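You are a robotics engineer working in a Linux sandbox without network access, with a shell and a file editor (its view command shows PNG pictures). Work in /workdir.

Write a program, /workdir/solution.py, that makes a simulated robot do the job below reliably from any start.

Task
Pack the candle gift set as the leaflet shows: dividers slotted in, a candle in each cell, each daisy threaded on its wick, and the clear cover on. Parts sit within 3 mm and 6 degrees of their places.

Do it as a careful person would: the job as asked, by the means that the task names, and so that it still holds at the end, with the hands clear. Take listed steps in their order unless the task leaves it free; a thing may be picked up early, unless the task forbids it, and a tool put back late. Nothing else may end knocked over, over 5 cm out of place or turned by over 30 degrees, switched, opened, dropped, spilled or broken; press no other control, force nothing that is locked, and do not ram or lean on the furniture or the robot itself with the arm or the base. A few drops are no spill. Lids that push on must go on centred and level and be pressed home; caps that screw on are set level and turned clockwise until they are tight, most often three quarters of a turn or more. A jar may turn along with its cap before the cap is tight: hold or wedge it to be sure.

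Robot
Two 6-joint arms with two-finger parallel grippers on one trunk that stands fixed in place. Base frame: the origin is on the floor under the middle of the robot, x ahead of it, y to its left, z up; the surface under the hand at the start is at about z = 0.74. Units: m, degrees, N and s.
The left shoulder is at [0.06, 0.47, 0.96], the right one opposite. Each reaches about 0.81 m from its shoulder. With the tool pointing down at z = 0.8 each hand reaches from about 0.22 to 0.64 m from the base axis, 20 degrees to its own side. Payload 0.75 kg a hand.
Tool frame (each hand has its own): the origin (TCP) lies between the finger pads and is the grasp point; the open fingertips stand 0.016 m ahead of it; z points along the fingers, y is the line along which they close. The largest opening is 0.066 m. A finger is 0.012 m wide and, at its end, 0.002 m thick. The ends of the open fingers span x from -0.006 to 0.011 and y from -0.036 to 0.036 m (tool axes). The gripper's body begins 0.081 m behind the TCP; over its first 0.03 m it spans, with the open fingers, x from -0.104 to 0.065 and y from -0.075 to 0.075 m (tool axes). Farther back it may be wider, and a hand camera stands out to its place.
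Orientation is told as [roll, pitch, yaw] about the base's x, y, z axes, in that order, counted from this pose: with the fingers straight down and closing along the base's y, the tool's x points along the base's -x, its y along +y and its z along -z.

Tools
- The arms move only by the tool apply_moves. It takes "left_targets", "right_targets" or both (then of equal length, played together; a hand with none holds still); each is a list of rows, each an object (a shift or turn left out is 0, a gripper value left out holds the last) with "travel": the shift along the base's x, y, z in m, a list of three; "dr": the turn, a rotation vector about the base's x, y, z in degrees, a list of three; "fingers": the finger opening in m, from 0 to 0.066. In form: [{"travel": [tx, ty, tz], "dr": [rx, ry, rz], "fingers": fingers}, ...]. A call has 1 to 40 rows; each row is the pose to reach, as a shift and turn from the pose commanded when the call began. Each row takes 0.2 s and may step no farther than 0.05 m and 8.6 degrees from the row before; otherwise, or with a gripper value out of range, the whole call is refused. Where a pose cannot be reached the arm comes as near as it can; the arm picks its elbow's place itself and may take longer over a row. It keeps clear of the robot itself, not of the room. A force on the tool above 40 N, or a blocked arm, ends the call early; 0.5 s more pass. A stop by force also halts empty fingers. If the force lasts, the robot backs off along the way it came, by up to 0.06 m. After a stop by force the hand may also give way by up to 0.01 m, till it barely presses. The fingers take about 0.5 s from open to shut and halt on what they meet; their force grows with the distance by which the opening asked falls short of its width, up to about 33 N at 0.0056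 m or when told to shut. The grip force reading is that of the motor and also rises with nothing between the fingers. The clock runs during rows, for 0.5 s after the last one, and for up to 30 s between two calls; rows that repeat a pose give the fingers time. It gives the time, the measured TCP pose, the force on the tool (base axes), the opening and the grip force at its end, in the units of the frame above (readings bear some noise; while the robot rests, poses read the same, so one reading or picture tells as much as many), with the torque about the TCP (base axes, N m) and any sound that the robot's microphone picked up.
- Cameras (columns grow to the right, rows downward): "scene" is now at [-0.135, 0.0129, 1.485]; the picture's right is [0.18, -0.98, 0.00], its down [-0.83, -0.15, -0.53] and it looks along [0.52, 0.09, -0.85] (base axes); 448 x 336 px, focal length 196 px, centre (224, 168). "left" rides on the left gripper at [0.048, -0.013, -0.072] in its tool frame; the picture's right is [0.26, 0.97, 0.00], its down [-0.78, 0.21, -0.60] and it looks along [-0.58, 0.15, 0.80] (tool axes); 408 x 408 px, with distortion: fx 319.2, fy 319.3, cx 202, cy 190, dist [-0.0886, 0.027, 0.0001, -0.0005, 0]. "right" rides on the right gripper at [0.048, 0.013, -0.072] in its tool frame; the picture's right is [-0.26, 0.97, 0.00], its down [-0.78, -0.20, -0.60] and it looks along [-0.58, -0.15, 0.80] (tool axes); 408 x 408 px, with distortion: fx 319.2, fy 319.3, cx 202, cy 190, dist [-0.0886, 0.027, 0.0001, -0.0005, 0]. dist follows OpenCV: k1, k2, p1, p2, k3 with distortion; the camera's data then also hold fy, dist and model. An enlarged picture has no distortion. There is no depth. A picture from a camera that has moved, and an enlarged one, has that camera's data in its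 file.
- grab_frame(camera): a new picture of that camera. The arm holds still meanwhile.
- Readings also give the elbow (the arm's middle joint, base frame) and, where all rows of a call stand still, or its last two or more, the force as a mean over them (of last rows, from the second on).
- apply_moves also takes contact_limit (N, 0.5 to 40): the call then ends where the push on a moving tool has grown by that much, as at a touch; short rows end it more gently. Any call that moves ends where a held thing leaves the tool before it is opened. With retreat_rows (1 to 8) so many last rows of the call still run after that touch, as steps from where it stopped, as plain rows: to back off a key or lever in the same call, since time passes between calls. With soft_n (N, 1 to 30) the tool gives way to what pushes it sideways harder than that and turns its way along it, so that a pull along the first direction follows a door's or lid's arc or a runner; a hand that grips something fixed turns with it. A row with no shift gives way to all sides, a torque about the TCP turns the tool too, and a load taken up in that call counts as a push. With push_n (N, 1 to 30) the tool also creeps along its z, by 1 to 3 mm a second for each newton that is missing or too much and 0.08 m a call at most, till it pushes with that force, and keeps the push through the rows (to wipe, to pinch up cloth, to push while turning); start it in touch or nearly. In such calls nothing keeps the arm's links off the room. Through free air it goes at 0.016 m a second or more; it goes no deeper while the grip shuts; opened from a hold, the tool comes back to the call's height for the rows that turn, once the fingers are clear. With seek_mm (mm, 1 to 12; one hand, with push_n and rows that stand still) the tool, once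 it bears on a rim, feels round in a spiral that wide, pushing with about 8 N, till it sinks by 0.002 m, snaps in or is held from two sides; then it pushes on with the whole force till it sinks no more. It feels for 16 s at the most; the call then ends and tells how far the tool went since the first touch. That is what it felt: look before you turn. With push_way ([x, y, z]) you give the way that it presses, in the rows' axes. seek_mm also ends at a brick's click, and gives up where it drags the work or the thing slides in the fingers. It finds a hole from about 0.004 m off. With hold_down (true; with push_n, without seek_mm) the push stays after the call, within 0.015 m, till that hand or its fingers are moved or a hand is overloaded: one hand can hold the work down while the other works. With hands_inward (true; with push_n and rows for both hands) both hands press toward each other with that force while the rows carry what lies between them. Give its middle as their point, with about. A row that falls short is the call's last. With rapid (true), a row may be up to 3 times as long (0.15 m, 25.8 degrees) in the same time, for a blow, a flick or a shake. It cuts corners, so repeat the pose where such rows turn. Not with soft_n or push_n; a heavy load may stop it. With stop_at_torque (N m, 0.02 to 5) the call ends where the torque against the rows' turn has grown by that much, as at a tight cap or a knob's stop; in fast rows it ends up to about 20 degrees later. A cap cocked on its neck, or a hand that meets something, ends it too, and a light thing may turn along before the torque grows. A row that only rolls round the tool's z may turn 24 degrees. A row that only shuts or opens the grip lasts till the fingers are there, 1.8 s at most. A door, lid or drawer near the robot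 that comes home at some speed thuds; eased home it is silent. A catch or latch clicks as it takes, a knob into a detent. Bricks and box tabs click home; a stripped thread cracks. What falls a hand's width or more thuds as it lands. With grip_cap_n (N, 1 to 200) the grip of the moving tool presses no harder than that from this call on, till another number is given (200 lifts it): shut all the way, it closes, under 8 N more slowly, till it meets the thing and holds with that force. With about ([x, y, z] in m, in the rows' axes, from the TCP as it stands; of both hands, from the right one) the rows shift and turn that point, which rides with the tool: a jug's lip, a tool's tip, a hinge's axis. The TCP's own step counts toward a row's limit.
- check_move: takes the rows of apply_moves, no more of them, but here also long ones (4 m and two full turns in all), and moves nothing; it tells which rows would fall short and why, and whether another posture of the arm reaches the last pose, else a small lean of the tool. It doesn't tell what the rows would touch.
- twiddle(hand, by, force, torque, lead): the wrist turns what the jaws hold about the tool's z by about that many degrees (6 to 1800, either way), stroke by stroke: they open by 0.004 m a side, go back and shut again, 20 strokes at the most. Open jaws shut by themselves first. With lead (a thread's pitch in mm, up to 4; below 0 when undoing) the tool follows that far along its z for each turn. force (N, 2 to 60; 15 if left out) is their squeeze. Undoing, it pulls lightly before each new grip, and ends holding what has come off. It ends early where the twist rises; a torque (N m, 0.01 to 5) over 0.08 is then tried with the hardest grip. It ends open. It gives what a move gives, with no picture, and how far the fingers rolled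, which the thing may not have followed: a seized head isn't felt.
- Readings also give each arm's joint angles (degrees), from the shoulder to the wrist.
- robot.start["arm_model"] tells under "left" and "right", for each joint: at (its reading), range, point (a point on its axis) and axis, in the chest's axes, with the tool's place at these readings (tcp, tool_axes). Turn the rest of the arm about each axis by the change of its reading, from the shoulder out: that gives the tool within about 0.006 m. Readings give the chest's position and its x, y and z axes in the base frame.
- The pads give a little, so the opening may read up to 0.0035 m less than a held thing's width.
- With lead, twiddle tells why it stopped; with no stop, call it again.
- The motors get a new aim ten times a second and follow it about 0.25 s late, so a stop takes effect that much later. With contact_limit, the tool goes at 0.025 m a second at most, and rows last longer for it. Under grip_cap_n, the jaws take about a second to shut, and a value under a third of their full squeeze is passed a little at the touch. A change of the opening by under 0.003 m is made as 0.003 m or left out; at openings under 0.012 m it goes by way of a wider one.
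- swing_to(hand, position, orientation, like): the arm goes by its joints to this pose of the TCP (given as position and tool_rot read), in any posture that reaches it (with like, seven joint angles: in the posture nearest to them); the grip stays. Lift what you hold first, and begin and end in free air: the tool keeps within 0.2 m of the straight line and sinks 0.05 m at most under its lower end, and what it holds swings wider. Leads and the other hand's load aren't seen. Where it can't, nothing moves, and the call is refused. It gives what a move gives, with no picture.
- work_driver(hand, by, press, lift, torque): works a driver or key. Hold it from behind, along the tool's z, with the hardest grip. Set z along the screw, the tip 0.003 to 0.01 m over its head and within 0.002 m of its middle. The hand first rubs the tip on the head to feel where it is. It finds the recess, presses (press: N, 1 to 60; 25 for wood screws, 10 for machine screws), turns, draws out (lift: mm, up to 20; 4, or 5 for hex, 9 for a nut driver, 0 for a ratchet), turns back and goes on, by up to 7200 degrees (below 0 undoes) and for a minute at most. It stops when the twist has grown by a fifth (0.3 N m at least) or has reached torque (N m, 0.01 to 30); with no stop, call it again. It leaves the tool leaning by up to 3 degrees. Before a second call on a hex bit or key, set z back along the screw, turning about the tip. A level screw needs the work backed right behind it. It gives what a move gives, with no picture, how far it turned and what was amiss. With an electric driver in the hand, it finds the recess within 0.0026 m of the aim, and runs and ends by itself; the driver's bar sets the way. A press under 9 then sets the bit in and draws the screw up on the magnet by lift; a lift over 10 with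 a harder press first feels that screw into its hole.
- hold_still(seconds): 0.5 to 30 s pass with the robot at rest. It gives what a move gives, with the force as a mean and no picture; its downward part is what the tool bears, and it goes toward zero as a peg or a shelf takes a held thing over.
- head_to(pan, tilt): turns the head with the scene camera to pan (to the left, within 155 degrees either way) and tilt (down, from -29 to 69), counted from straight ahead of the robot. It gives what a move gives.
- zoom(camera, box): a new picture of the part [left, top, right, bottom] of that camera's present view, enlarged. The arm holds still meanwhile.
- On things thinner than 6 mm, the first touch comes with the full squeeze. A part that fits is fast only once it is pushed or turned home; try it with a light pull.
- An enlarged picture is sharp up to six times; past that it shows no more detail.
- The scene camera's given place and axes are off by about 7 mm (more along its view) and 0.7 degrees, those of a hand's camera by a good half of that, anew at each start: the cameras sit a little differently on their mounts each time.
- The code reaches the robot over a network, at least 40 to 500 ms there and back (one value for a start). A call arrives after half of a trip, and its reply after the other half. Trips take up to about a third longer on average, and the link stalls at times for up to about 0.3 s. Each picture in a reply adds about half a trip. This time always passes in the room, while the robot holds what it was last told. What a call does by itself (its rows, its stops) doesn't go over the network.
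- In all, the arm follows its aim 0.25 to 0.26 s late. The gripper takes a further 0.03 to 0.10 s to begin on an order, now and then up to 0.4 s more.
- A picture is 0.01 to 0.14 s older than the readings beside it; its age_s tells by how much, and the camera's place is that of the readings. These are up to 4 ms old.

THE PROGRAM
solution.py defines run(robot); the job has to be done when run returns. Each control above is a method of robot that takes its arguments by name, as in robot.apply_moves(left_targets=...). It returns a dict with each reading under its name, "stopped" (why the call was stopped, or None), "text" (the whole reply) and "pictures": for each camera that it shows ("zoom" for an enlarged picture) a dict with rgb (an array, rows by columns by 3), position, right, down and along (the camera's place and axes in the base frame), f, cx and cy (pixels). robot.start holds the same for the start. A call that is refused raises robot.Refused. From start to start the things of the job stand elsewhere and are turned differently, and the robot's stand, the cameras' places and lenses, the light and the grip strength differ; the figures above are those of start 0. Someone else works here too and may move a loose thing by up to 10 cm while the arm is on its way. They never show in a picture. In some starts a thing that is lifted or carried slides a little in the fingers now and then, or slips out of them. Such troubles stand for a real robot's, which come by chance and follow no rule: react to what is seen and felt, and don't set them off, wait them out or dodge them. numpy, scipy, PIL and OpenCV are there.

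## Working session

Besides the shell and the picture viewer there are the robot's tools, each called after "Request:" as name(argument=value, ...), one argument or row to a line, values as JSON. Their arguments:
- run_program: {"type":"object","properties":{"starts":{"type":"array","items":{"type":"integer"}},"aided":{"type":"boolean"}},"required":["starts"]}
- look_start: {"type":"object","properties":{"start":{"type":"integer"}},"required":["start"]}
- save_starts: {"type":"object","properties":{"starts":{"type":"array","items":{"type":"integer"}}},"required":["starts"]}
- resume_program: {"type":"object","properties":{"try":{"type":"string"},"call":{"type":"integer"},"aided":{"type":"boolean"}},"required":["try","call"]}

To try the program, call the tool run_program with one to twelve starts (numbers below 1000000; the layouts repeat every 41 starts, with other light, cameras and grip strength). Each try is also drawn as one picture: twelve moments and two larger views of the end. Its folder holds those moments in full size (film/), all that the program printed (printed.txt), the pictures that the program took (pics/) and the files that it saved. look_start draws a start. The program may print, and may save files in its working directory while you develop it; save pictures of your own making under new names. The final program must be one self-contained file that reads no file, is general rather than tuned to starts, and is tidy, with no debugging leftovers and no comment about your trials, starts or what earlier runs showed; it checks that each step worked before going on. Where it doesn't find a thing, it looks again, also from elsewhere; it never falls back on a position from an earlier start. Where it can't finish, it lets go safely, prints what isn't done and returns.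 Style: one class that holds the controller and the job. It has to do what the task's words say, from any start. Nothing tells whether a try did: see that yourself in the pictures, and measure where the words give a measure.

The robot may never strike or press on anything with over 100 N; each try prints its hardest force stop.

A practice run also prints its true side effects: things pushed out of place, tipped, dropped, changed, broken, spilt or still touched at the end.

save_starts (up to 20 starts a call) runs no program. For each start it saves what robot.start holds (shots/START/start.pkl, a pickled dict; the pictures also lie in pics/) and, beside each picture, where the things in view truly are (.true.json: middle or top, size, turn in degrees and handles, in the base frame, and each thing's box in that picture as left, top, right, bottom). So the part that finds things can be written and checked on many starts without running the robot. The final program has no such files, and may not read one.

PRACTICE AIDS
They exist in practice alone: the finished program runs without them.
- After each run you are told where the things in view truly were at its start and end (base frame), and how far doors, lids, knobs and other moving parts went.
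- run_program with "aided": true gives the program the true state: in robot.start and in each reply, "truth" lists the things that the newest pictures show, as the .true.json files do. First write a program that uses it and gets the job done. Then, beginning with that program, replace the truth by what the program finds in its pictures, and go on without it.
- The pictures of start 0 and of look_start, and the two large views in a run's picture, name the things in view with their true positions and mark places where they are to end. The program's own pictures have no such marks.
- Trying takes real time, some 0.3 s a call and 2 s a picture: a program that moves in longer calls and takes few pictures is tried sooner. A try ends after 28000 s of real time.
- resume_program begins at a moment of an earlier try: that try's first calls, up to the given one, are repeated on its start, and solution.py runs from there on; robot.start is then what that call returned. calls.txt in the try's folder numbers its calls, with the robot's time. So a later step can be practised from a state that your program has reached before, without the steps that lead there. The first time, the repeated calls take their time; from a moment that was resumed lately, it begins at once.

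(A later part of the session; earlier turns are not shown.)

```bash
cd /workdir && wc -l src/*.py dev/*.py && cat src/a_base.py
```

```text
  327 src/a_base.py
  292 src/b_models.py
  140 src/c_arms.py
  139 src/d_room.py
  240 src/e_motion.py
  209 src/f_find.py
  263 src/g_job.py
   76 dev/base.py
   10 dev/div.py
    6 dev/full.py
   13 dev/go_on.py
    1 dev/reset.py
    9 dev/t19.py
   23 dev/t20.py
   11 dev/t22.py
   21 dev/t24.py
    7 dev/t25.py
   11 dev/t26.py
    4 dev/t28.py
   16 dev/t34.py
    6 dev/t36.py
 1824 total
"""Pack the candle gift set: dividers, candles, daisies and the clear cover.

Lengths are in metres, angles in degrees, and poses are 4 x 4 matrices. A "step" is a
shift and a rotation vector, six numbers in the axes of the pose that it is applied to.
"""
from functools import lru_cache
from itertools import product
from types import SimpleNamespace as Bag

import cv2
import numpy as np
from numpy.linalg import inv, norm
from scipy.spatial.transform import Rotation

BOARD, TABLE = 0.749, 0.740         # heights of the work board and of the table under it
UP = np.array([0.0, 0.0, 1.0])
DOWN = np.diag([-1.0, 1.0, -1.0])   # axes of a tool that points straight down
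TIP = 0.016                         # the fingertips stand this far ahead of the TCP
WRIST = 0.2                         # the wrist lies this far behind the TCP
WIDE = 0.066


# ---------------------------------------------------------------------------- geometry

def turn(vector):
    return cv2.Rodrigues(np.radians(np.asarray(vector, float)))[0]


def pose(place=(0.0, 0.0, 0.0), axes=np.eye(3)):
    result = np.eye(4)
    result[:3, :3], result[:3, 3] = axes, place
    return result


def level(x, y, z, yaw=0.0):
    return pose((x, y, z), turn((0, 0, yaw)))


def stepped(start, step):
    return start @ pose(step[:3], turn(step[3:]))


def step_between(start, end):
    relative = inv(start) @ end
    return np.r_[relative[:3, 3], Rotation.from_matrix(relative[:3, :3]).as_rotvec(degrees=True)]


def shifted(start, shift):
    return pose(start[:3, 3] + shift, start[:3, :3])


def twisted(frame, angle):
    return stepped(frame, (0, 0, 0, 0, 0, angle))


def untwisted(frame, like):
    """The frame, turned about its own z to lie nearest to another."""
    return twisted(frame, step_between(frame, like)[5])


def carry(frame, points):
    return np.asarray(points, float) @ frame[:3, :3].T + frame[:3, 3]


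def unit(vectors):
    return vectors / np.maximum(norm(vectors, axis=-1, keepdims=True), 1e-12)


def heading(vector):
    return np.degrees(np.arctan2(vector[1], vector[0]))


def tilt_of(frame):
    return np.degrees(np.arccos(np.clip(frame[2, 2], -1, 1)))


def circle(radius, height, angles):
    angles = np.radians(angles)
    return np.stack(np.broadcast_arrays(radius * np.cos(angles), radius * np.sin(angles), height), -1)


def lattice(xs, ys, zs):
    return np.array(list(product(np.atleast_1d(xs), np.atleast_1d(ys), np.atleast_1d(zs))), float)


HULL = np.vstack([lattice((-0.105, 0.04), (-0.078, 0.078), -0.076), lattice(0.07, (-0.03, 0.03), -0.064)])


def gripper_gap(points, opening):
    """Rough distance from points, given in the tool frame, to the gripper."""
    x, y, back = points[..., 0], np.abs(points[..., 1]), TIP - points[..., 2]
    up = np.clip(back, 0, 0.06)
    finger = np.max([-back, opening / 2 - y, 0.95 * (y - opening / 2 - 0.0015 - 0.4 * up),
                     0.9 * (x - 0.004 - 0.5 * up), 0.9 * (-x - 0.004 - 0.4 * up)], axis=0)
    body = np.max([0.092 - back, y - 0.078, x - 0.04, -x - 0.105], axis=0)
    camera = np.max([0.08 - back, y - 0.03, x - 0.07, -x], axis=0)
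    return np.min([finger, body, camera], axis=0)


# ---------------------------------------------------------------------------- pictures

def camera_pose(picture):
    u, _, v = np.linalg.svd(np.array([picture["right"], picture["down"], picture["along"]], float).T)
    return pose(picture["position"], u @ v)


def make_view(picture, place):
    """A picture with its lens and the camera's pose.

    `tone` is its logarithm, `grain` the doubled direction of its edges, and `free` marks the usable pixels.
    """
    tone = np.log(cv2.GaussianBlur(np.asarray(picture["rgb"], np.float32), (0, 0), 0.6) + 8)
    x, y = (cv2.Sobel(tone, cv2.CV_32F, 1 - k, k, scale=0.125) for k in (0, 1))
    grain = np.stack([(x * x - y * y).sum(2), (2 * x * y).sum(2)], -1) / ((x * x + y * y).sum(2, keepdims=True) + 0.0016)
    return Bag(rgb=np.asarray(picture["rgb"]), tone=tone, slopes=(x, y), grain=grain, free=np.ones(tone.shape[:2], np.float32), pose=place,
               focal=np.array([picture["f"], picture.get("fy", picture["f"])]),
               centre=np.array([picture["cx"], picture["cy"]]) - 0.5,
               lens=np.array(picture.get("dist", np.zeros(5)), float))


def project(view, points):
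    local = (points - view.pose[:3, 3]) @ view.pose[:3, :3]
    xy = local[..., :2] / np.maximum(local[..., 2:], 1e-3)
    if view.lens.any():
        k1, k2, p1, p2, k3 = view.lens
        x, y = xy[..., 0], xy[..., 1]
        r2 = np.minimum(x * x + y * y, 1.5)
        gain = 1 + r2 * (k1 + r2 * (k2 + r2 * k3))
        xy = np.stack([x * gain + 2 * p1 * x * y + p2 * (r2 + 2 * x * x),
                       y * gain + 2 * p2 * x * y + p1 * (r2 + 2 * y * y)], -1)
    return xy * view.focal + view.centre


def rays(view, pixels):
    flat = (np.asarray(pixels, float).reshape(-1, 1, 2) - view.centre) / view.focal
    xy = cv2.undistortPoints(flat, np.eye(3), view.lens).reshape(-1, 2)
    return unit(np.c_[xy, np.ones(len(xy))] @ view.pose[:3, :3].T).reshape(np.shape(pixels)[:-1] + (3,))


def sample(image, pixels):
    """Interpolated values of an image; zero outside it."""
    flat = np.asarray(pixels, np.float32).reshape(-1, 2)
    count = len(flat)
    flat = np.vstack([flat, np.zeros((1024 - count % 1024, 2), np.float32)]).reshape(-1, 1024, 2)
    values = cv2.remap(image, flat, None, cv2.INTER_LINEAR).reshape((-1,) + image.shape[2:])
    return values[:count].reshape(np.shape(pixels)[:-1] + image.shape[2:])


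def pixel_size(view, point):
    return norm(point - view.pose[:3, 3]) / view.focal[0]


def copied(view):
    return Bag(**{**vars(view), "free": view.free.copy()})


def off_centre(view, points):
    """How far points lie from a view's middle: 0.5 is its border."""
    return np.abs(project(view, points) / view.free.shape[::-1] - 0.5).max(-1)


def hide_points(view, points):
    """Rule out the part of a view that a convex body with these points covers."""
    ahead = (points - view.pose[:3, 3]) @ view.pose[:3, 2] > 0.01
    if ahead.any():
        outline = cv2.convexHull(np.clip(project(view, points[ahead]), -9000, 9000).astype(np.int32))
        cv2.fillConvexPoly(view.free, outline, 0)
        cv2.polylines(view.free, [outline], True, 0, 3)


def hide_edges(view, model, place):
    points, tangents, _ = model(view, place)
    ends = project(view, carry(place, points[:, None] + np.array([[-0.007], [0.007]]) * tangents[:, None]))
    cv2.polylines(view.free, np.clip(ends, -9000, 9000).round().astype(np.int32), False, 0, 4)


def hide_fingers(view, tool, opening):
    blade = np.linspace([(-2.7, -0.2, 16), (7, -0.2, 16), (7, 2.5, 16)], [(-24.5, 5.6, -45), (10, 12, -45), (19.6, 28, -45)], 8)
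    finger = 1e-3 * np.vstack([*blade, (-12, 80, -30), (-60, 80, -50), (-60, 12, -50)]) + (0, opening / 2, 0)
    pair = np.array([finger, finger * (1, -1, 1)])
    for solid in pair if opening > 0.008 else [np.vstack(pair)]:
        hide_points(view, carry(tool, solid))


def hide_arms(view):
    """Rule out the nearly black arms in the view of another camera."""
    light = cv2.blur(view.rgb.max(2), (3, 3))
    view.free[cv2.erode(light, np.ones((5, 5), np.uint8)) < 0.36 * np.median(light)] = 0


# ---------------------------------------------------------------------------- fitting
# A model is a function of a view and a pose. It gives the thing's edges that show in the
# view: points and tangents in the thing's own frame, and the change of colour across each,
# which is zero for an edge that may be lighter on either side.

def edge_normals(view, place, points, tangents):
    pixels = project(view, carry(place, points))
    along = project(view, carry(place, points + 1e-4 * tangents)) - pixels
    return pixels, unit(along[:, ::-1] * [-1, 1])


def usable_edges(view, model, place):
    points, tangents, change = model(view, place)
    pixels, normals = edge_normals(view, place, points, tangents)
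    keep = (sample(view.free, pixels + 2 * normals) > 0.99) & (sample(view.free, pixels - 2 * normals) > 0.99)
    return points[keep], pixels[keep], normals[keep], unit(change[keep])


def edge_offsets(view, pixels, normals, change, reach):
    """How far along each normal the picture shows that change of colour; NaN where it doesn't."""
    gap = max(1, int(reach / 5))
    along = 0.5 * np.arange(-int(2 * reach) - gap - 1, int(2 * reach) + gap + 2)
    line = pixels[:, None] + along[:, None] * normals[:, None]
    side = 1.5 * (normals[:, ::-1] * [1, -1])[:, None]
    colour = sum(np.exp(sample(view.tone, line + k * side)) for k in (-1, 0, 1))
    either = ~change.any(1, keepdims=True)
    profile = np.einsum("nkc,nc->nk", colour / colour.mean(1, keepdims=True), change + 0.5 * either)
    free = sample(view.free, line + side) * sample(view.free, line - side) > 0.99
    slope = np.where(free[:, 2 * gap:] & free[:, :-2 * gap], profile[:, 2 * gap:] - profile[:, :-2 * gap], np.nan)
    slope = np.where(either, np.abs(slope), slope)
    before, here, after = slope[:, :-2], slope[:, 1:-1], slope[:, 2:]
    along = along[gap + 1:-gap - 1]
    peak = (here >= before) & (here > after) & (here > 0.025)
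    merit = np.sqrt(np.where(peak, here, 0)) * np.exp(-(along / reach) ** 2)
    best = np.arange(len(merit)), merit.argmax(1)
    vertex = 0.25 * (before - after)[best] / np.minimum((before - 2 * here + after)[best], -1e-9)
    return np.where(merit[best] > 0, along[best[1]] + vertex, np.nan)


def fit(views, model, start, spread, reaches, prior=None, grain=0.00012):
    """Draw a model onto the edges in the views, searching `reaches` (m) to either side in turn.

    The pose may leave `prior` (or `start`) by steps spread @ u with u of about unit size.
    The result tells the pose, how sharply it is known, and what share of the edges agreed.
    """
    spread = np.diag(spread) if np.ndim(spread) == 1 else spread
    prior = start if prior is None else prior
    u = np.linalg.lstsq(spread, step_between(prior, start), rcond=None)[0]
    probes = np.diag([1e-5] * 3 + [0.01] * 3)
    place = stepped(prior, spread @ u)
    for reach in reaches:
        found, expected = [], 0
        for view in views:
            points, pixels, normals, change = usable_edges(view, model, place)
            if len(points):
                size = pixel_size(view, carry(place, points.mean(0)))
                width = max(reach / size, 2.0)
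                offsets = edge_offsets(view, pixels, normals, change, width)
                seen = np.isfinite(offsets)
                found.append((view, points[seen], (pixels + offsets[:, None] * normals)[seen], normals[seen],
                              max(width / 6, grain / size, 0.3)))
                expected += len(points)
        if sum(len(entry[1]) for entry in found) < 6:
            return Bag(pose=place, sharpness=np.zeros((6, 6)), share=0.0, count=0)

        def misses(trial):
            return np.concatenate([((project(v, carry(trial, p)) - at) * n).sum(1) / noise
                                   for v, p, at, n, noise in found])

        for _ in range(4):
            miss = misses(place)
            slopes = np.stack([(misses(stepped(place, p)) - miss) / p.sum() for p in probes], 1)
            weighted = slopes.T / (1 + miss ** 2) * min(1, 30 / len(miss))     # neighbouring points err alike
            sharpness = weighted @ slopes
            u -= np.linalg.solve(spread.T @ sharpness @ spread + np.eye(len(u)), spread.T @ weighted @ miss + u)
            place = stepped(prior, spread @ u)
    count = int((np.abs(misses(place)) < 2).sum())
    return Bag(pose=place, sharpness=sharpness, share=count / expected, count=count)


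def edge_strength(view, pixels, normals, change, width):
    """How strongly, from -1 to 1, the blurred picture shows each edge at each of many sets of pixels."""
    def blurred(image, where):
        return sample(cv2.GaussianBlur(image * view.free[..., None], (0, 0), width), pixels[:, where])

    signed, strength, (nx, ny) = change.any(1), np.zeros(pixels.shape[:2]), np.float32(normals.T)
    strength[:, signed] = 6 * width * sum(np.einsum("mnc,nc->mn", blurred(slope, signed), np.float32(change * n[:, None])[signed])
                                          for slope, n in zip(view.slopes, (nx, ny)))
    strength[:, ~signed] = 2.5 * np.einsum("mnc,cn->mn", blurred(view.grain, ~signed), np.array([nx * nx - ny * ny, 2 * nx * ny])[:, ~signed])
    return np.tanh(strength)


def sweep(view, model, start, shifts, blur, count=70):
    """How well a model matches a view when it is moved from a pose by each of many shifts."""
    points, tangents, change = model(view, start)
    some = np.random.default_rng(0).permutation(len(points))[:count]
    if len(some) < 20:
        return np.zeros(len(shifts))
    normals = edge_normals(view, start, points[some], tangents[some])[1]
    pixels = project(view, carry(start, points[some]) + shifts[:, None])
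    width = max(blur / pixel_size(view, start[:3, 3]), 0.7)
    return edge_strength(view, pixels, normals, unit(change[some]), width).mean(1)


def hunt(views, model, start, spread, blurs):
    """Search widely for a model's pose: draw many poses, keep the best, draw again among them."""
    spread = np.diag(spread) if np.ndim(spread) == 1 else spread
    chance = np.random.default_rng(0)
    draws, place = 1.3 * chance.standard_normal((2500, spread.shape[1])), start
    for blur in blurs:
        steps, merit = draws @ spread.T, -0.2 * (draws ** 2).sum(1)
        turns = Rotation.from_rotvec(steps[:, 3:], degrees=True).as_matrix()
        for view in views:
            points, _, normals, change = usable_edges(view, model, place)
            some = chance.permutation(len(points))[:250]
            if len(some):
                pixels = project(view, carry(start, points[some] @ turns.transpose(0, 2, 1) + steps[:, None, :3]))
                width = max(blur / pixel_size(view, start[:3, 3]), 0.7)
                merit += edge_strength(view, pixels, normals[some], change[some], width).sum(1)
        best = draws[np.argsort(-merit)[:40]]
        place = stepped(start, spread @ best[0])
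        scatter = chance.standard_normal((1000, 40)) @ (best - best.mean(0)) / 40 ** 0.5
        draws = np.vstack([best, best[chance.integers(0, 20, 1000)] + 0.8 * scatter])
    return place


def find(views, model, start, spread, blur, grain=0.00012):
    """Hunt for a model from a given blur down, and then fit it."""
    place = hunt(views, model, start, spread, blur * np.array([1, 0.5, 0.25, 0.15]))
    return fit(views, model, place, spread, blur * np.array([0.4, 0.2, 0.12]), start, grain)


def leeway(place, pivot, shifts, turns, spin=0.0, axes=np.eye(3)):
    """The spread of a pose that may shift along and turn about axes through a pivot, and spin about its own z."""
    local = place[:3, :3].T @ axes
    spread = np.block([[local * shifts, np.radians(np.cross(pivot, local.T).T) * turns], [0 * local, local * turns]])
    return np.c_[spread, (0, 0, 0, 0, 0, spin)]
```

```bash
cd /workdir && cat src/b_models.py src/c_arms.py
```

```text
# ---------------------------------------------------------------------------- the things

SHADES = {  # typical colour of a side and of a top
    "tray": ((150, 80, 110), (215, 150, 185)), "board": ((100, 70, 45), (125, 115, 150)),
    "table": ((100, 100, 100), (190, 192, 195)), "wood": ((105, 80, 50), (160, 130, 90)),
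    "card": ((140, 130, 120), (205, 205, 200)), "ribbon": ((170, 40, 85), (215, 55, 110)),
    "over bevel": ((185, 115, 150), (215, 150, 185)), "under bevel": ((150, 80, 110), (185, 115, 150)),
    "unknown": ((135, 120, 150), (135, 120, 150)), "screen": ((1, 1, 1), (1, 1, 1)),
}
FLOOR, WALL, PITCH = 0.005, 0.0274, 0.062   # the tray's floor and wall heights, and its cell size
CARD, THICK = 0.034, 0.0025                 # height and thickness of a divider


def box(middle, size, low, high, stuff):
    middle, half = np.array(middle, float), np.array(size) / 2
    return np.r_[middle - half, low], np.r_[middle + half, high], stuff


def tray_boxes():
    """The tray: its floor, its walls, whose outer edge is bevelled, and the ribs that take the dividers."""
    boxes = [box((0, 0), (0.1412, 0.2652), 0, FLOOR, "tray")]
    for side in (1, -1):
        for inner, outer, top, stuff in ((0.0619, 0.0625, WALL, "tray"), (0.0625, 0.0633, WALL, "over bevel"),
                                         (0.0633, 0.0646, 0.0246, "under bevel")):
            middle, thick = side * (inner + outer) / 2, outer - inner
            boxes += [box((middle, 0), (thick, 2 * (outer + PITCH)), FLOOR, top, stuff),
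                      box((0, middle + side * PITCH), (2 * outer, thick), FLOOR, top, stuff)]
        for (rib, thick, top), way in product(((0.00265, 0.0021, 0.021), (0.00425, 0.0011, 0.026)), (1, -1)):
            boxes.append(box((way * rib, side * 0.12175), (thick, 0.0043), FLOOR, top, "tray"))
            boxes += [box((side * 0.05975, k * PITCH + way * rib), (0.0043, thick), FLOOR, top, "tray") for k in (-1, 0, 1)]
    return boxes


def divider_boxes(long):
    """A divider that runs along y: a full strip, and a strip that the notches cut."""
    length, notches = (0.246, (-PITCH, 0, PITCH)) if long else (0.122, (0,))
    ends = [-length / 2] + [n + side * 0.00155 for n in notches for side in (-1, 1)] + [length / 2]
    full, cut = (0, CARD / 2) if long else (CARD / 2, 0)
    return [box((0, 0), (THICK, length), full, full + CARD / 2, "card")] + [
        box((0, (a + b) / 2), (THICK, b - a), cut, cut + CARD / 2, "card") for a, b in zip(ends[::2], ends[1::2])]


def moved_boxes(boxes, frame):
    corners = [carry(frame, [low, high]) for low, high, _ in boxes]
    return [(c.min(0), c.max(0), b[2]) for c, b in zip(corners, boxes)]


STANDS = [level(-0.107, 0, 0)] + [level(-0.148, y, 0) for y in (-0.155, 0, 0.155)]   # on the board
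SLOTS = [level(0, 0, FLOOR)] + [level(0, k * PITCH, FLOOR, 90) for k in (-1, 0, 1)]  # in the tray
GROUND = [box((0, 0), (2, 2), -0.02, 0, "board")]
TABLE_TOP = [box((0, 0), (2, 2), -0.03, TABLE - BOARD, "table")]


def stand_boxes():
    return [box(stand[:2, 3] + (side * 0.0048, end * (0.04 if k else 0.09)), (0.006, 0.012), 0, 0.012, "wood")
            for k, stand in enumerate(STANDS) for side in (1, -1) for end in (1, -1)]


def board_boxes(standing):
    """The work board and the dividers that stand on it, seen from the tray's usual place."""
    return [box((-0.06, 0), (0.318, 0.798), TABLE - BOARD, 0, "board")] + stand_boxes() + [
        part for k in standing for part in moved_boxes(divider_boxes(k == 0), STANDS[k])]


def cast(eye, ways, low, high):
    """Distance to the first box that each ray meets, that box, and whether it meets its top."""
    scale = (1 / np.where(np.abs(ways) < 1e-9, 1e-9, ways)).T[..., None]
    a, b = scale * (low - eye).T[:, None], scale * (high - eye).T[:, None]
    entries = np.minimum(a, b)
    enter = entries.max(0)
    distance = np.where((enter < np.maximum(a, b).min(0)) & (enter > 0), enter, 9.0)
    first = np.arange(len(ways)), distance.argmin(1)
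    return distance[first], first[1], entries[2][first] == enter[first]


def box_model(boxes, scenery=(), spacing=0.004):
    """Model of a thing made of boxes. Scenery stands behind it or hides it, and isn't fitted."""
    points, tangents = [], []
    for low, high, stuff in boxes:
        for axis, corner in product(range(3), product((0, 1), repeat=2)):
            length = high[axis] - low[axis]
            if length > 0.004:
                count, margin = int(length / (spacing * (3 if stuff == "board" else 1))) + 1, min(0.003 / length, 0.3)
                part = np.tile(np.insert(np.array(corner, float), axis, 0), (count, 1))
                part[:, axis] = np.linspace(margin, 1 - margin, count)
                points.append(low + part * (high - low))
                tangents.append(np.tile(np.eye(3)[axis], (count, 1)))
    points, tangents = np.vstack(points), np.vstack(tangents)
    every = list(boxes) + list(scenery) + [box((0, 0), (4, 4), -0.3, -0.2, "unknown")]
    low, high = (np.array([b[k] for b in every]) for k in (0, 1))
    shades = np.log(np.array([SHADES[b[2]] for b in every]) + 8.0)
    screens = np.array([b[2] == "screen" for b in every])

    def model(view, place):
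        pixels, normals = edge_normals(view, place, points, tangents)
        near = np.flatnonzero(sample(view.free, pixels) > 0.99)
        if not len(near):
            return points[near], tangents[near], points[near]
        eye = carry(inv(place), view.pose[:3, 3])
        (d1, box1, top1), (d2, box2, top2) = (
            cast(eye, rays(view, pixels[near] + side * normals[near]) @ place[:3, :3], low, high) for side in (0.2, -0.2))
        change = shades[box1, top1.astype(int)] - shades[box2, top2.astype(int)]
        shown = np.abs(np.minimum(d1, d2) - norm(points[near] - eye, axis=1)) < 0.002
        shown &= (norm(change, axis=1) > 0.1) & ~screens[box1] & ~screens[box2]
        return points[near[shown]], tangents[near[shown]], change[shown]

    return model


def finger_model(opening):
    """The outline of the two fingers as the hand's own camera sees it, in the tool frame."""
    outline = 1e-3 * np.array([(-17.03, 3.85, -24), (-2.73, -0.1, 16), (6.97, -0.03, 16),
                               (6.97, 2.32, 16), (13.19, 14.8, -14)]) + (0, opening / 2, 0)
    points, tangents = [], []
    for side, (k, count) in product((1, -1), ((0, 24), (1, 7), (3, 20))):
        a, b = outline[k:k + 2] * (1, side, 1)
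        points.append(np.linspace(a, b, count + 2)[1:-1])
        tangents.append(np.tile(side * unit(b - a), (count, 1)))
    points, tangents = np.vstack(points), np.vstack(tangents)
    return lambda view, place: (points, tangents, -np.ones_like(points))


RING = np.arange(2.5, 360, 5)
OUT, ALONG = circle(1, 0, RING), circle(1, 0, RING + 90)
WAX, WICK = 0.0491, 0.0691          # heights of a candle's wax and of its wick's tip
GLASS = (0, 0.007, 0.014, 0.021, 0.032, 0.047), (0.0123, 0.0128, 0.0168, 0.0193, 0.0205, 0.021)    # heights, radii
LID = 0.082                         # height of the cover's top
DARKER = -np.ones(3)
TINTS = {   # how each colour stands out from what is around it
    "ivory": (0.3, 1, 0.3), "lilac": (0, -1, 1), "ribbon": (0.35, -1, -0.55), "card": (-0.2, 1, -0.5),
    "orange": (0.8, 0, -1), "pink": (1, -1, 0), "teal": (-1, 0.6, 0.3),
}


def facing(view, place, parts):
    """A model's edges out of parts: points, tangents, a way across, the change of colour that way, which show."""
    points, tangents, across, change = (
        np.vstack([np.broadcast_to(part[k], part[0].shape)[np.broadcast_to(part[4], len(part[0]))] for part in parts])
        for k in range(4))
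    if not len(points):
        return points, tangents, change
    pixels, normals = edge_normals(view, place, points, tangents)
    side = ((project(view, carry(place, points + 1e-4 * across)) - pixels) * normals).sum(1)
    clear = (np.abs(side) * pixel_size(view, place[:3, 3]) > 2e-5) | ~change.any(1)
    return points[clear], tangents[clear], (np.sign(side)[:, None] * change)[clear]


def lobed(radius, swell, height, rise):
    """Points and tangents of a curve that follows a candle's six lobes."""
    def curve(angles):
        lobe = np.abs(np.cos(np.radians(3 * angles)))
        return circle(radius + swell * lobe ** 0.53, height + rise * lobe ** 0.6, angles)
    return curve(RING), unit(curve(RING + 0.5) - curve(RING - 0.5))


def candle_model(colour, packed):
    """The wax, the wick and the glass; the rim doesn't stand out once the candle is packed in its dark cell."""
    wax, outer, inner = lobed(0.01866, 0.00133, WAX, 0), *(lobed(r, 0.00187, 0.0492, 0.00587) for r in (0.02084, 0.01896))
    heights = np.linspace(0.002, 0.046, 23)[:, None]

    def model(view, place):
        eye = carry(inv(place), view.pose[:3, 3])
        way, side = unit(eye - WAX * UP), unit(np.cross(UP, eye))
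        near, above = OUT @ way, way[2] > 0.15
        shadow = inner[0] + (inner[0] - eye) * (inner[0][:, 2:] - WAX) / max(eye[2] - 0.056, 0.001)
        gap = ((shadow - wax[0]) * OUT).sum(1)
        lying, stem = tilt_of(place) > 30, np.linspace(WAX + 0.002, WICK - 0.002, 8)[:, None] * UP
        tint, rim = np.array(TINTS[colour]) * (not lying), DARKER * above
        parts = [(*wax, -OUT, tint, above & (gap > 0.0012 * (not packed))), (*inner, -OUT, -DARKER if lying else tint, above & (gap < 0))]
        if not packed:
            parts += [(*outer, -OUT, rim, (way[2] > -0.15) | (near > -0.1)), (*inner, OUT, rim, above & (gap > 0))]
        shown = way[2] > -0.3 if lying else above & ((stem[:, 2] - WAX) * norm(way[:2]) < 0.018 * way[2])
        parts += [(stem + 0.00123 * k * side, UP, k * side, tint, shown) for k in (1, -1)]
        parts += [(circle(0.00123, WAX, RING), ALONG, OUT, tint, above & (near > 0) & (RING % 30 < 5))]
        if lying and way[2] < 0.75:
            profile = [heights * UP + np.interp(heights, *GLASS) * k * side for k in (1, -1)]
            parts += [(edge, unit(np.gradient(edge, axis=0)), -k * side, DARKER * (heights < 0.006), True) for edge, k in zip(profile, (1, -1))]
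            parts += [(circle(0.0123, 0, RING), ALONG, UP, DARKER, (near * way[2] > 0) & (RING % 10 < 5)),
                      (circle(0.0128, 0.007, RING), ALONG, -UP, DARKER, (near > 0.2) & (RING % 10 < 5)),
                      (*wax, UP, tint, (near > 0.3) & (RING % 10 < 5))]
        return facing(view, place, parts)

    return model


def daisy_model(colour):
    hub = {"orange": (0, 1, -0.3), "pink": (0.2, 1, -1), "teal": (1, 0.2, -1)}[colour]

    def model(view, place):
        near = OUT @ unit(carry(inv(place), view.pose[:3, 3]))
        return facing(view, place, [(circle(0.00202, 0.009, RING), ALONG, OUT, (1, 1, 0.2), RING % 10 < 5),
                                    (circle(0.00511, 0.00833, RING), ALONG, -OUT, hub, near < 0.1),
                                    (circle(0.00511, 0.0067, RING), ALONG, -OUT, hub, near > 0.3)])

    return model


def prism(outline, half, axis):
    """The corners of the two faces of a body that is an outline (in mm) drawn out along an axis."""
    return 1e-3 * np.array([np.insert(np.array(outline, float), axis, end, 1) for end in (-half, half)])


def outline_model(prisms, tint, spacing):
    """Model of a thing of one colour that is made of prisms: its outline against whatever lies behind."""
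    rims, points, tangents = [], [], []
    for faces in prisms:
        following = np.roll(faces, -1, 1)
        counts = (norm(following[0] - faces[0], axis=1) / 0.012).astype(int) + 1
        rims.append(np.hstack([np.linspace(faces[:, k], following[:, k], n, False, axis=1) for k, n in enumerate(counts)]))
        for a, b in list(zip(faces.reshape(-1, 3), following.reshape(-1, 3))) + list(zip(*faces)):
            count = int(2 * (norm(b - a) / spacing) ** 0.6) + 1
            points.append(np.linspace(a, b, count + 2)[1:-1])
            tangents.append(np.tile(unit(b - a), (count, 1)))
    points, tangents = np.vstack(points), np.vstack(tangents)

    def model(view, place):
        cover = np.zeros(2 * np.array(view.free.shape), np.uint8)
        for rim in rims:
            world = carry(place, rim)
            ahead = ((world - view.pose[:3, 3]) @ view.pose[:3, 2] > 0.02).all(0)
            corners = np.round(32 * project(view, world)).astype(np.int32)
            for k in np.flatnonzero(ahead & np.roll(ahead, 1)):
                cv2.fillConvexPoly(cover, corners[[0, 0, 1, 1], [k - 1, k, k, k - 1]], 255, shift=4)
            for face in corners[:, ahead] if ahead.any() else ():
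                cv2.fillPoly(cover, [face.copy()], 255, shift=4)
        pixels, normals = edge_normals(view, place, points, tangents)
        side = np.subtract(*(sample(cover, 2 * (pixels + k * normals)) / 255 for k in (1.2, -1.2)))
        shown = (np.abs(side) > 0.9) & ((carry(place, points) - view.pose[:3, 3]) @ view.pose[:3, 2] > 0.03)
        return points[shown], tangents[shown], side[shown, None] * np.array(tint)

    return model


def card_model(long):
    """A divider, with its cut corners and the funnels of its notches."""
    half, notches = (123, (-62, 0, 62)) if long else (61, (0,))
    notch = np.array([(-3.55, 34), (-1.55, 29), (-1.55, 17), (1.55, 17), (1.55, 29), (3.55, 34)])
    end = np.array([(half - 2, 34), (half, 32), (half, 2), (half - 2, 0)])
    outline = np.vstack([notch + (y, 0) for y in notches] + [end, end[::-1] * (-1, 1)])
    return outline_model([prism(outline if long else (0, 34) - outline, 500 * THICK, 0)], TINTS["card"], 0.0012)


def ribbon_prisms():
    """The ribbon that runs round the cover, with its knot and two loops."""
    strips = [[(-69.1, 82), (69.1, 82), (69.1, 81), (-69.1, 81)]]
    strips += [[(x, 2.5), (x, 82), (x * 0.99, 82), (x * 0.99, 2.5)] for x in (-69.1, 69.1)]
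    loop = np.array([(8, 86), (8, 92), (35, 95), (40, 92), (41, 88), (39, 84), (35, 83)])
    knot = [(-10, 82), (-10, 97), (-6, 101), (6, 101), (10, 97), (10, 82)]
    return [prism(strip, 7, 1) for strip in strips] + [prism(loop * (k, 1), 8, 0) for k in (1, -1)] + [prism(knot, 10, 0)]


@lru_cache(maxsize=None)
def model_of(kind, colour, packed=False):
    if kind == "cover":
        return outline_model(ribbon_prisms(), TINTS[colour], 0.0025)
    if colour == "card":
        return card_model(kind == "long divider")
    return daisy_model(colour) if kind == "daisy" else candle_model(colour, packed)


def colour_seen(view, kind, place):
    """The colour of a daisy's petals or of a candle's wax."""
    ring = circle(0.009, 0.006 if kind == "daisy" else WAX - 0.003, RING)
    red, green, blue = np.median(sample(view.tone, project(view, carry(place, ring))), axis=0)
    if kind == "daisy":
        return "teal" if red < green else "orange" if blue < green else "pink"
    return "lilac" if (red + blue) / 2 - green > 0.23 else "ivory"


def fitted_tray(slots):
    return tray_boxes() + [part for k in slots for part in moved_boxes(divider_boxes(k == 0), SLOTS[k])]


@lru_cache(maxsize=None)
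def tray_model(slots):
    return box_model(fitted_tray(slots), GROUND)


def screened(model, boxes, frame):
    """A model without the edges that some boxes hide."""
    low, high = (np.array([b[k] for b in boxes]) for k in (0, 1))

    def shown(view, place):
        points, tangents, change = model(view, place)
        eye = carry(inv(frame), view.pose[:3, 3])
        ways = carry(inv(frame) @ place, points) - eye
        keep = cast(eye, unit(ways), low, high)[0] > norm(ways, axis=1) + 0.002
        return points[keep], tangents[keep], change[keep]

    return shown


# ---------------------------------------------------------------------------- the arms

JOINTS = [0, 1, 3, 4, 5, 6]     # the third of the seven joints is fixed
REACH = 0.594                   # the farthest that the wrist goes from the shoulder
TRUNK = 0.185                   # the gripper's hull has to stay ahead of this x
# How far an arm may differ from its readings: joint zeros, a step of its foot, a step of its tool.
DOUBT = np.array([0.5, 0.7, 1.0, 2.5, 2.5, 2.5, 0.015, 0.015, 0.006, 0.1, 0.1, 1.0] + [0.001] * 3 + [0.2] * 3)


def read_pose(reply, hand):
    axes = Rotation.from_euler("xyz", reply[hand + "_tool_rot"], degrees=True).as_matrix() @ DOWN
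    return pose(reply[hand + "_position"], axes)


def make_arm(start, hand):
    model, chest = start["arm_model"][hand], np.array(start["chest position"])
    u, _, v = np.linalg.svd(np.array(model["tool_axes"]).T)
    points, picture = np.array(model["point"])[JOINTS] + chest, start["pictures"][hand]
    mount = inv(read_pose(start, hand)) @ camera_pose(picture)
    return Bag(hand=hand, points=points, axes=unit(np.array(model["axis"])[JOINTS]), shoulder=points[1],
               zero=np.array(model["at"])[JOINTS], home=pose(model["tcp"] + chest, u @ v),
               limits=np.array(model["range"])[JOINTS], errors=np.zeros(18), spread=np.diag(DOUBT),
               stated_mount=mount, mount=mount, lens=make_view(picture, mount),
               command=read_pose(start, hand), held=None, failures=[])


def forward(arm, joints):
    """The tool's pose as it would be read, and its shift and turn per degree of each joint."""
    frame, axes, points = np.eye(4), np.empty((6, 3)), np.empty((6, 3))
    for k in range(6):
        axes[k], points[k] = frame[:3, :3] @ arm.axes[k], carry(frame, arm.points[k])
        spin = turn(arm.axes[k] * (joints[k] - arm.zero[k]))
        frame = frame @ pose(arm.points[k] - spin @ arm.points[k], spin)
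    frame = frame @ arm.home
    return frame, np.vstack([np.radians(np.cross(axes, frame[:3, 3] - points)).T, axes.T])


def inverse(arm, goal, joints):
    for _ in range(40):
        frame, slopes = forward(arm, joints)
        miss = step_between(frame, goal).reshape(2, 3) @ frame[:3, :3].T
        change = np.linalg.lstsq(slopes, miss.ravel(), rcond=None)[0]
        joints = joints + change * min(1, 15 / max(np.abs(change).max(), 1e-9))
        if np.abs(change).max() < 1e-3:
            return joints
    return None


def foot_of(arm, errors):
    shoulder = pose(arm.shoulder)
    return stepped(shoulder, errors[6:12]) @ inv(shoulder)


def true_tool(arm, joints, errors=None):
    errors = arm.errors if errors is None else errors
    return stepped(foot_of(arm, errors) @ forward(arm, joints + errors[:6])[0], errors[12:])


def wrist_of(arm, tool):
    """The wrist's place from the shoulder, and the tool's roll out of the arm's plane."""
    wrist = tool[:3, 3] - WRIST * tool[:3, 2] - arm.shoulder - arm.errors[6:9]
    across = np.cross(UP, wrist)
    return wrist, np.degrees(np.arctan2(-across @ tool[:3, 0], across @ tool[:3, 1]))


def joints_for(arm, tool, near=None):
    """The joint readings at which the tool truly has this pose; None if there are none."""
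    if near is None:
        wrist, roll = wrist_of(arm, tool)
        near = np.array([arm.axes[0, 2] * heading(wrist), 20, 80, 0, 60, -roll * arm.axes[5] @ arm.home[:3, 2]])
    goal = inv(foot_of(arm, arm.errors)) @ tool @ inv(stepped(np.eye(4), arm.errors[12:]))
    joints = inverse(arm, goal, near + arm.errors[:6])
    return None if joints is None else joints - arm.errors[:6]


def workable(arm, joints):
    """Whether a posture keeps off the trunk, off the joints' limits and off the wrist's dead point."""
    if joints is None:
        return False
    tool = forward(arm, joints)[0]
    wrist = carry(tool, (0, 0, -WRIST)) - arm.shoulder
    return (norm(wrist) < REACH and norm(wrist[:2]) > 0.2 and carry(tool, HULL)[:, 0].min() > TRUNK
            and joints[4] > 18 and abs(joints[3]) < 100
            and (np.abs(joints - arm.limits.mean(1)) < np.diff(arm.limits)[:, 0] / 2 - 4).all())


def line(arm, joints, tool):
    """Postures that lead the tool straight from a posture to a pose; None if it can't follow."""
    start, postures = true_tool(arm, joints), [joints]
    step = step_between(start, tool)
    for share in np.linspace(0, 1, int(norm(step[:3]) / 0.02 + norm(step[3:]) / 10) + 2)[1:]:
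        postures.append(joints_for(arm, stepped(start, share * step), postures[-1]))
        if postures[-1] is None:
            return None
    return np.array(postures)


def leaning(bearing, lean, roll=0.0):
    """Axes of a tool whose tip leans from straight down toward a compass bearing."""
    return turn((0, 0, bearing)) @ turn((0, -lean, 0)) @ DOWN @ turn((0, 0, roll))


def motor_lead(arm, joints, ways):
    """How far the motors must be told beyond a posture, against weight and against friction."""
    tool, slopes = forward(arm, joints)
    levers = np.degrees(slopes[2])
    wrist_lever = norm((tool[:3, 3] - WRIST * tool[:3, 2] - arm.shoulder)[:2])
    sag = np.array([0, 0.066 - 2.4 * wrist_lever, -0.47, 2.6 * levers[3], 0.9 * levers[4], 0])
    return sag + ways * np.array([0.13, 0.22 - 0.55 * sag[1], 0.38, 0, 0, 0])


def seen_slopes(arm, joints, thing):
    """A fixed thing's pose in the hand camera's frame, and how it changes with the arm's errors."""
    seen = [inv(true_tool(arm, joints, arm.errors + probe) @ arm.mount) @ thing
            for probe in np.vstack([np.zeros(18), np.diag(DOUBT * 1e-3)])]
    return seen[0], np.stack([step_between(seen[0], other) for other in seen[1:]], 1) / (DOUBT * 1e-3)


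def calibrate(arm, sightings, thing):
    """Find the arm's errors that best explain its sightings of a thing at a known place."""
    slack = np.diag(np.square([0.00025] * 3 + [0.1] * 3))
    for lap in range(4):
        normal, pull = np.diag(DOUBT ** -2), arm.errors / DOUBT ** 2
        for sighting in sightings:
            seen, slopes = seen_slopes(arm, sighting.joints, thing)
            miss = step_between(sighting.seen, seen)
            weight = sighting.sharpness @ inv(np.eye(6) + slack @ sighting.sharpness)
            sighting.strain = miss @ weight @ miss
            weight = weight / (1 + (lap > 1) * sighting.strain / 25)
            normal, pull = normal + slopes.T @ weight @ slopes, pull + slopes.T @ weight @ miss
        arm.errors = arm.errors - np.linalg.solve(normal, pull)
    arm.spread = np.linalg.cholesky(inv(normal))


# Views of the board for learning an arm: the point aimed at, the tool's bearing, lean and roll, the range.
STUDIES = [(-0.05, 0.03, 0, 5, 0, 0.33), (-0.08, 0.1, 30, 20, 0, 0.3), (-0.06, 0.0, -50, 0, 0, 0.26),
           (-0.1, 0.12, 0, -15, 0, 0.24), (-0.06, 0.08, 0, 12, 80, 0.24), (-0.06, 0.05, 0, 12, -90, 0.24),
           (-0.02, -0.06, 0, 25, 0, 0.24), (-0.1, -0.08, 45, 5, 0, 0.22)]
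```

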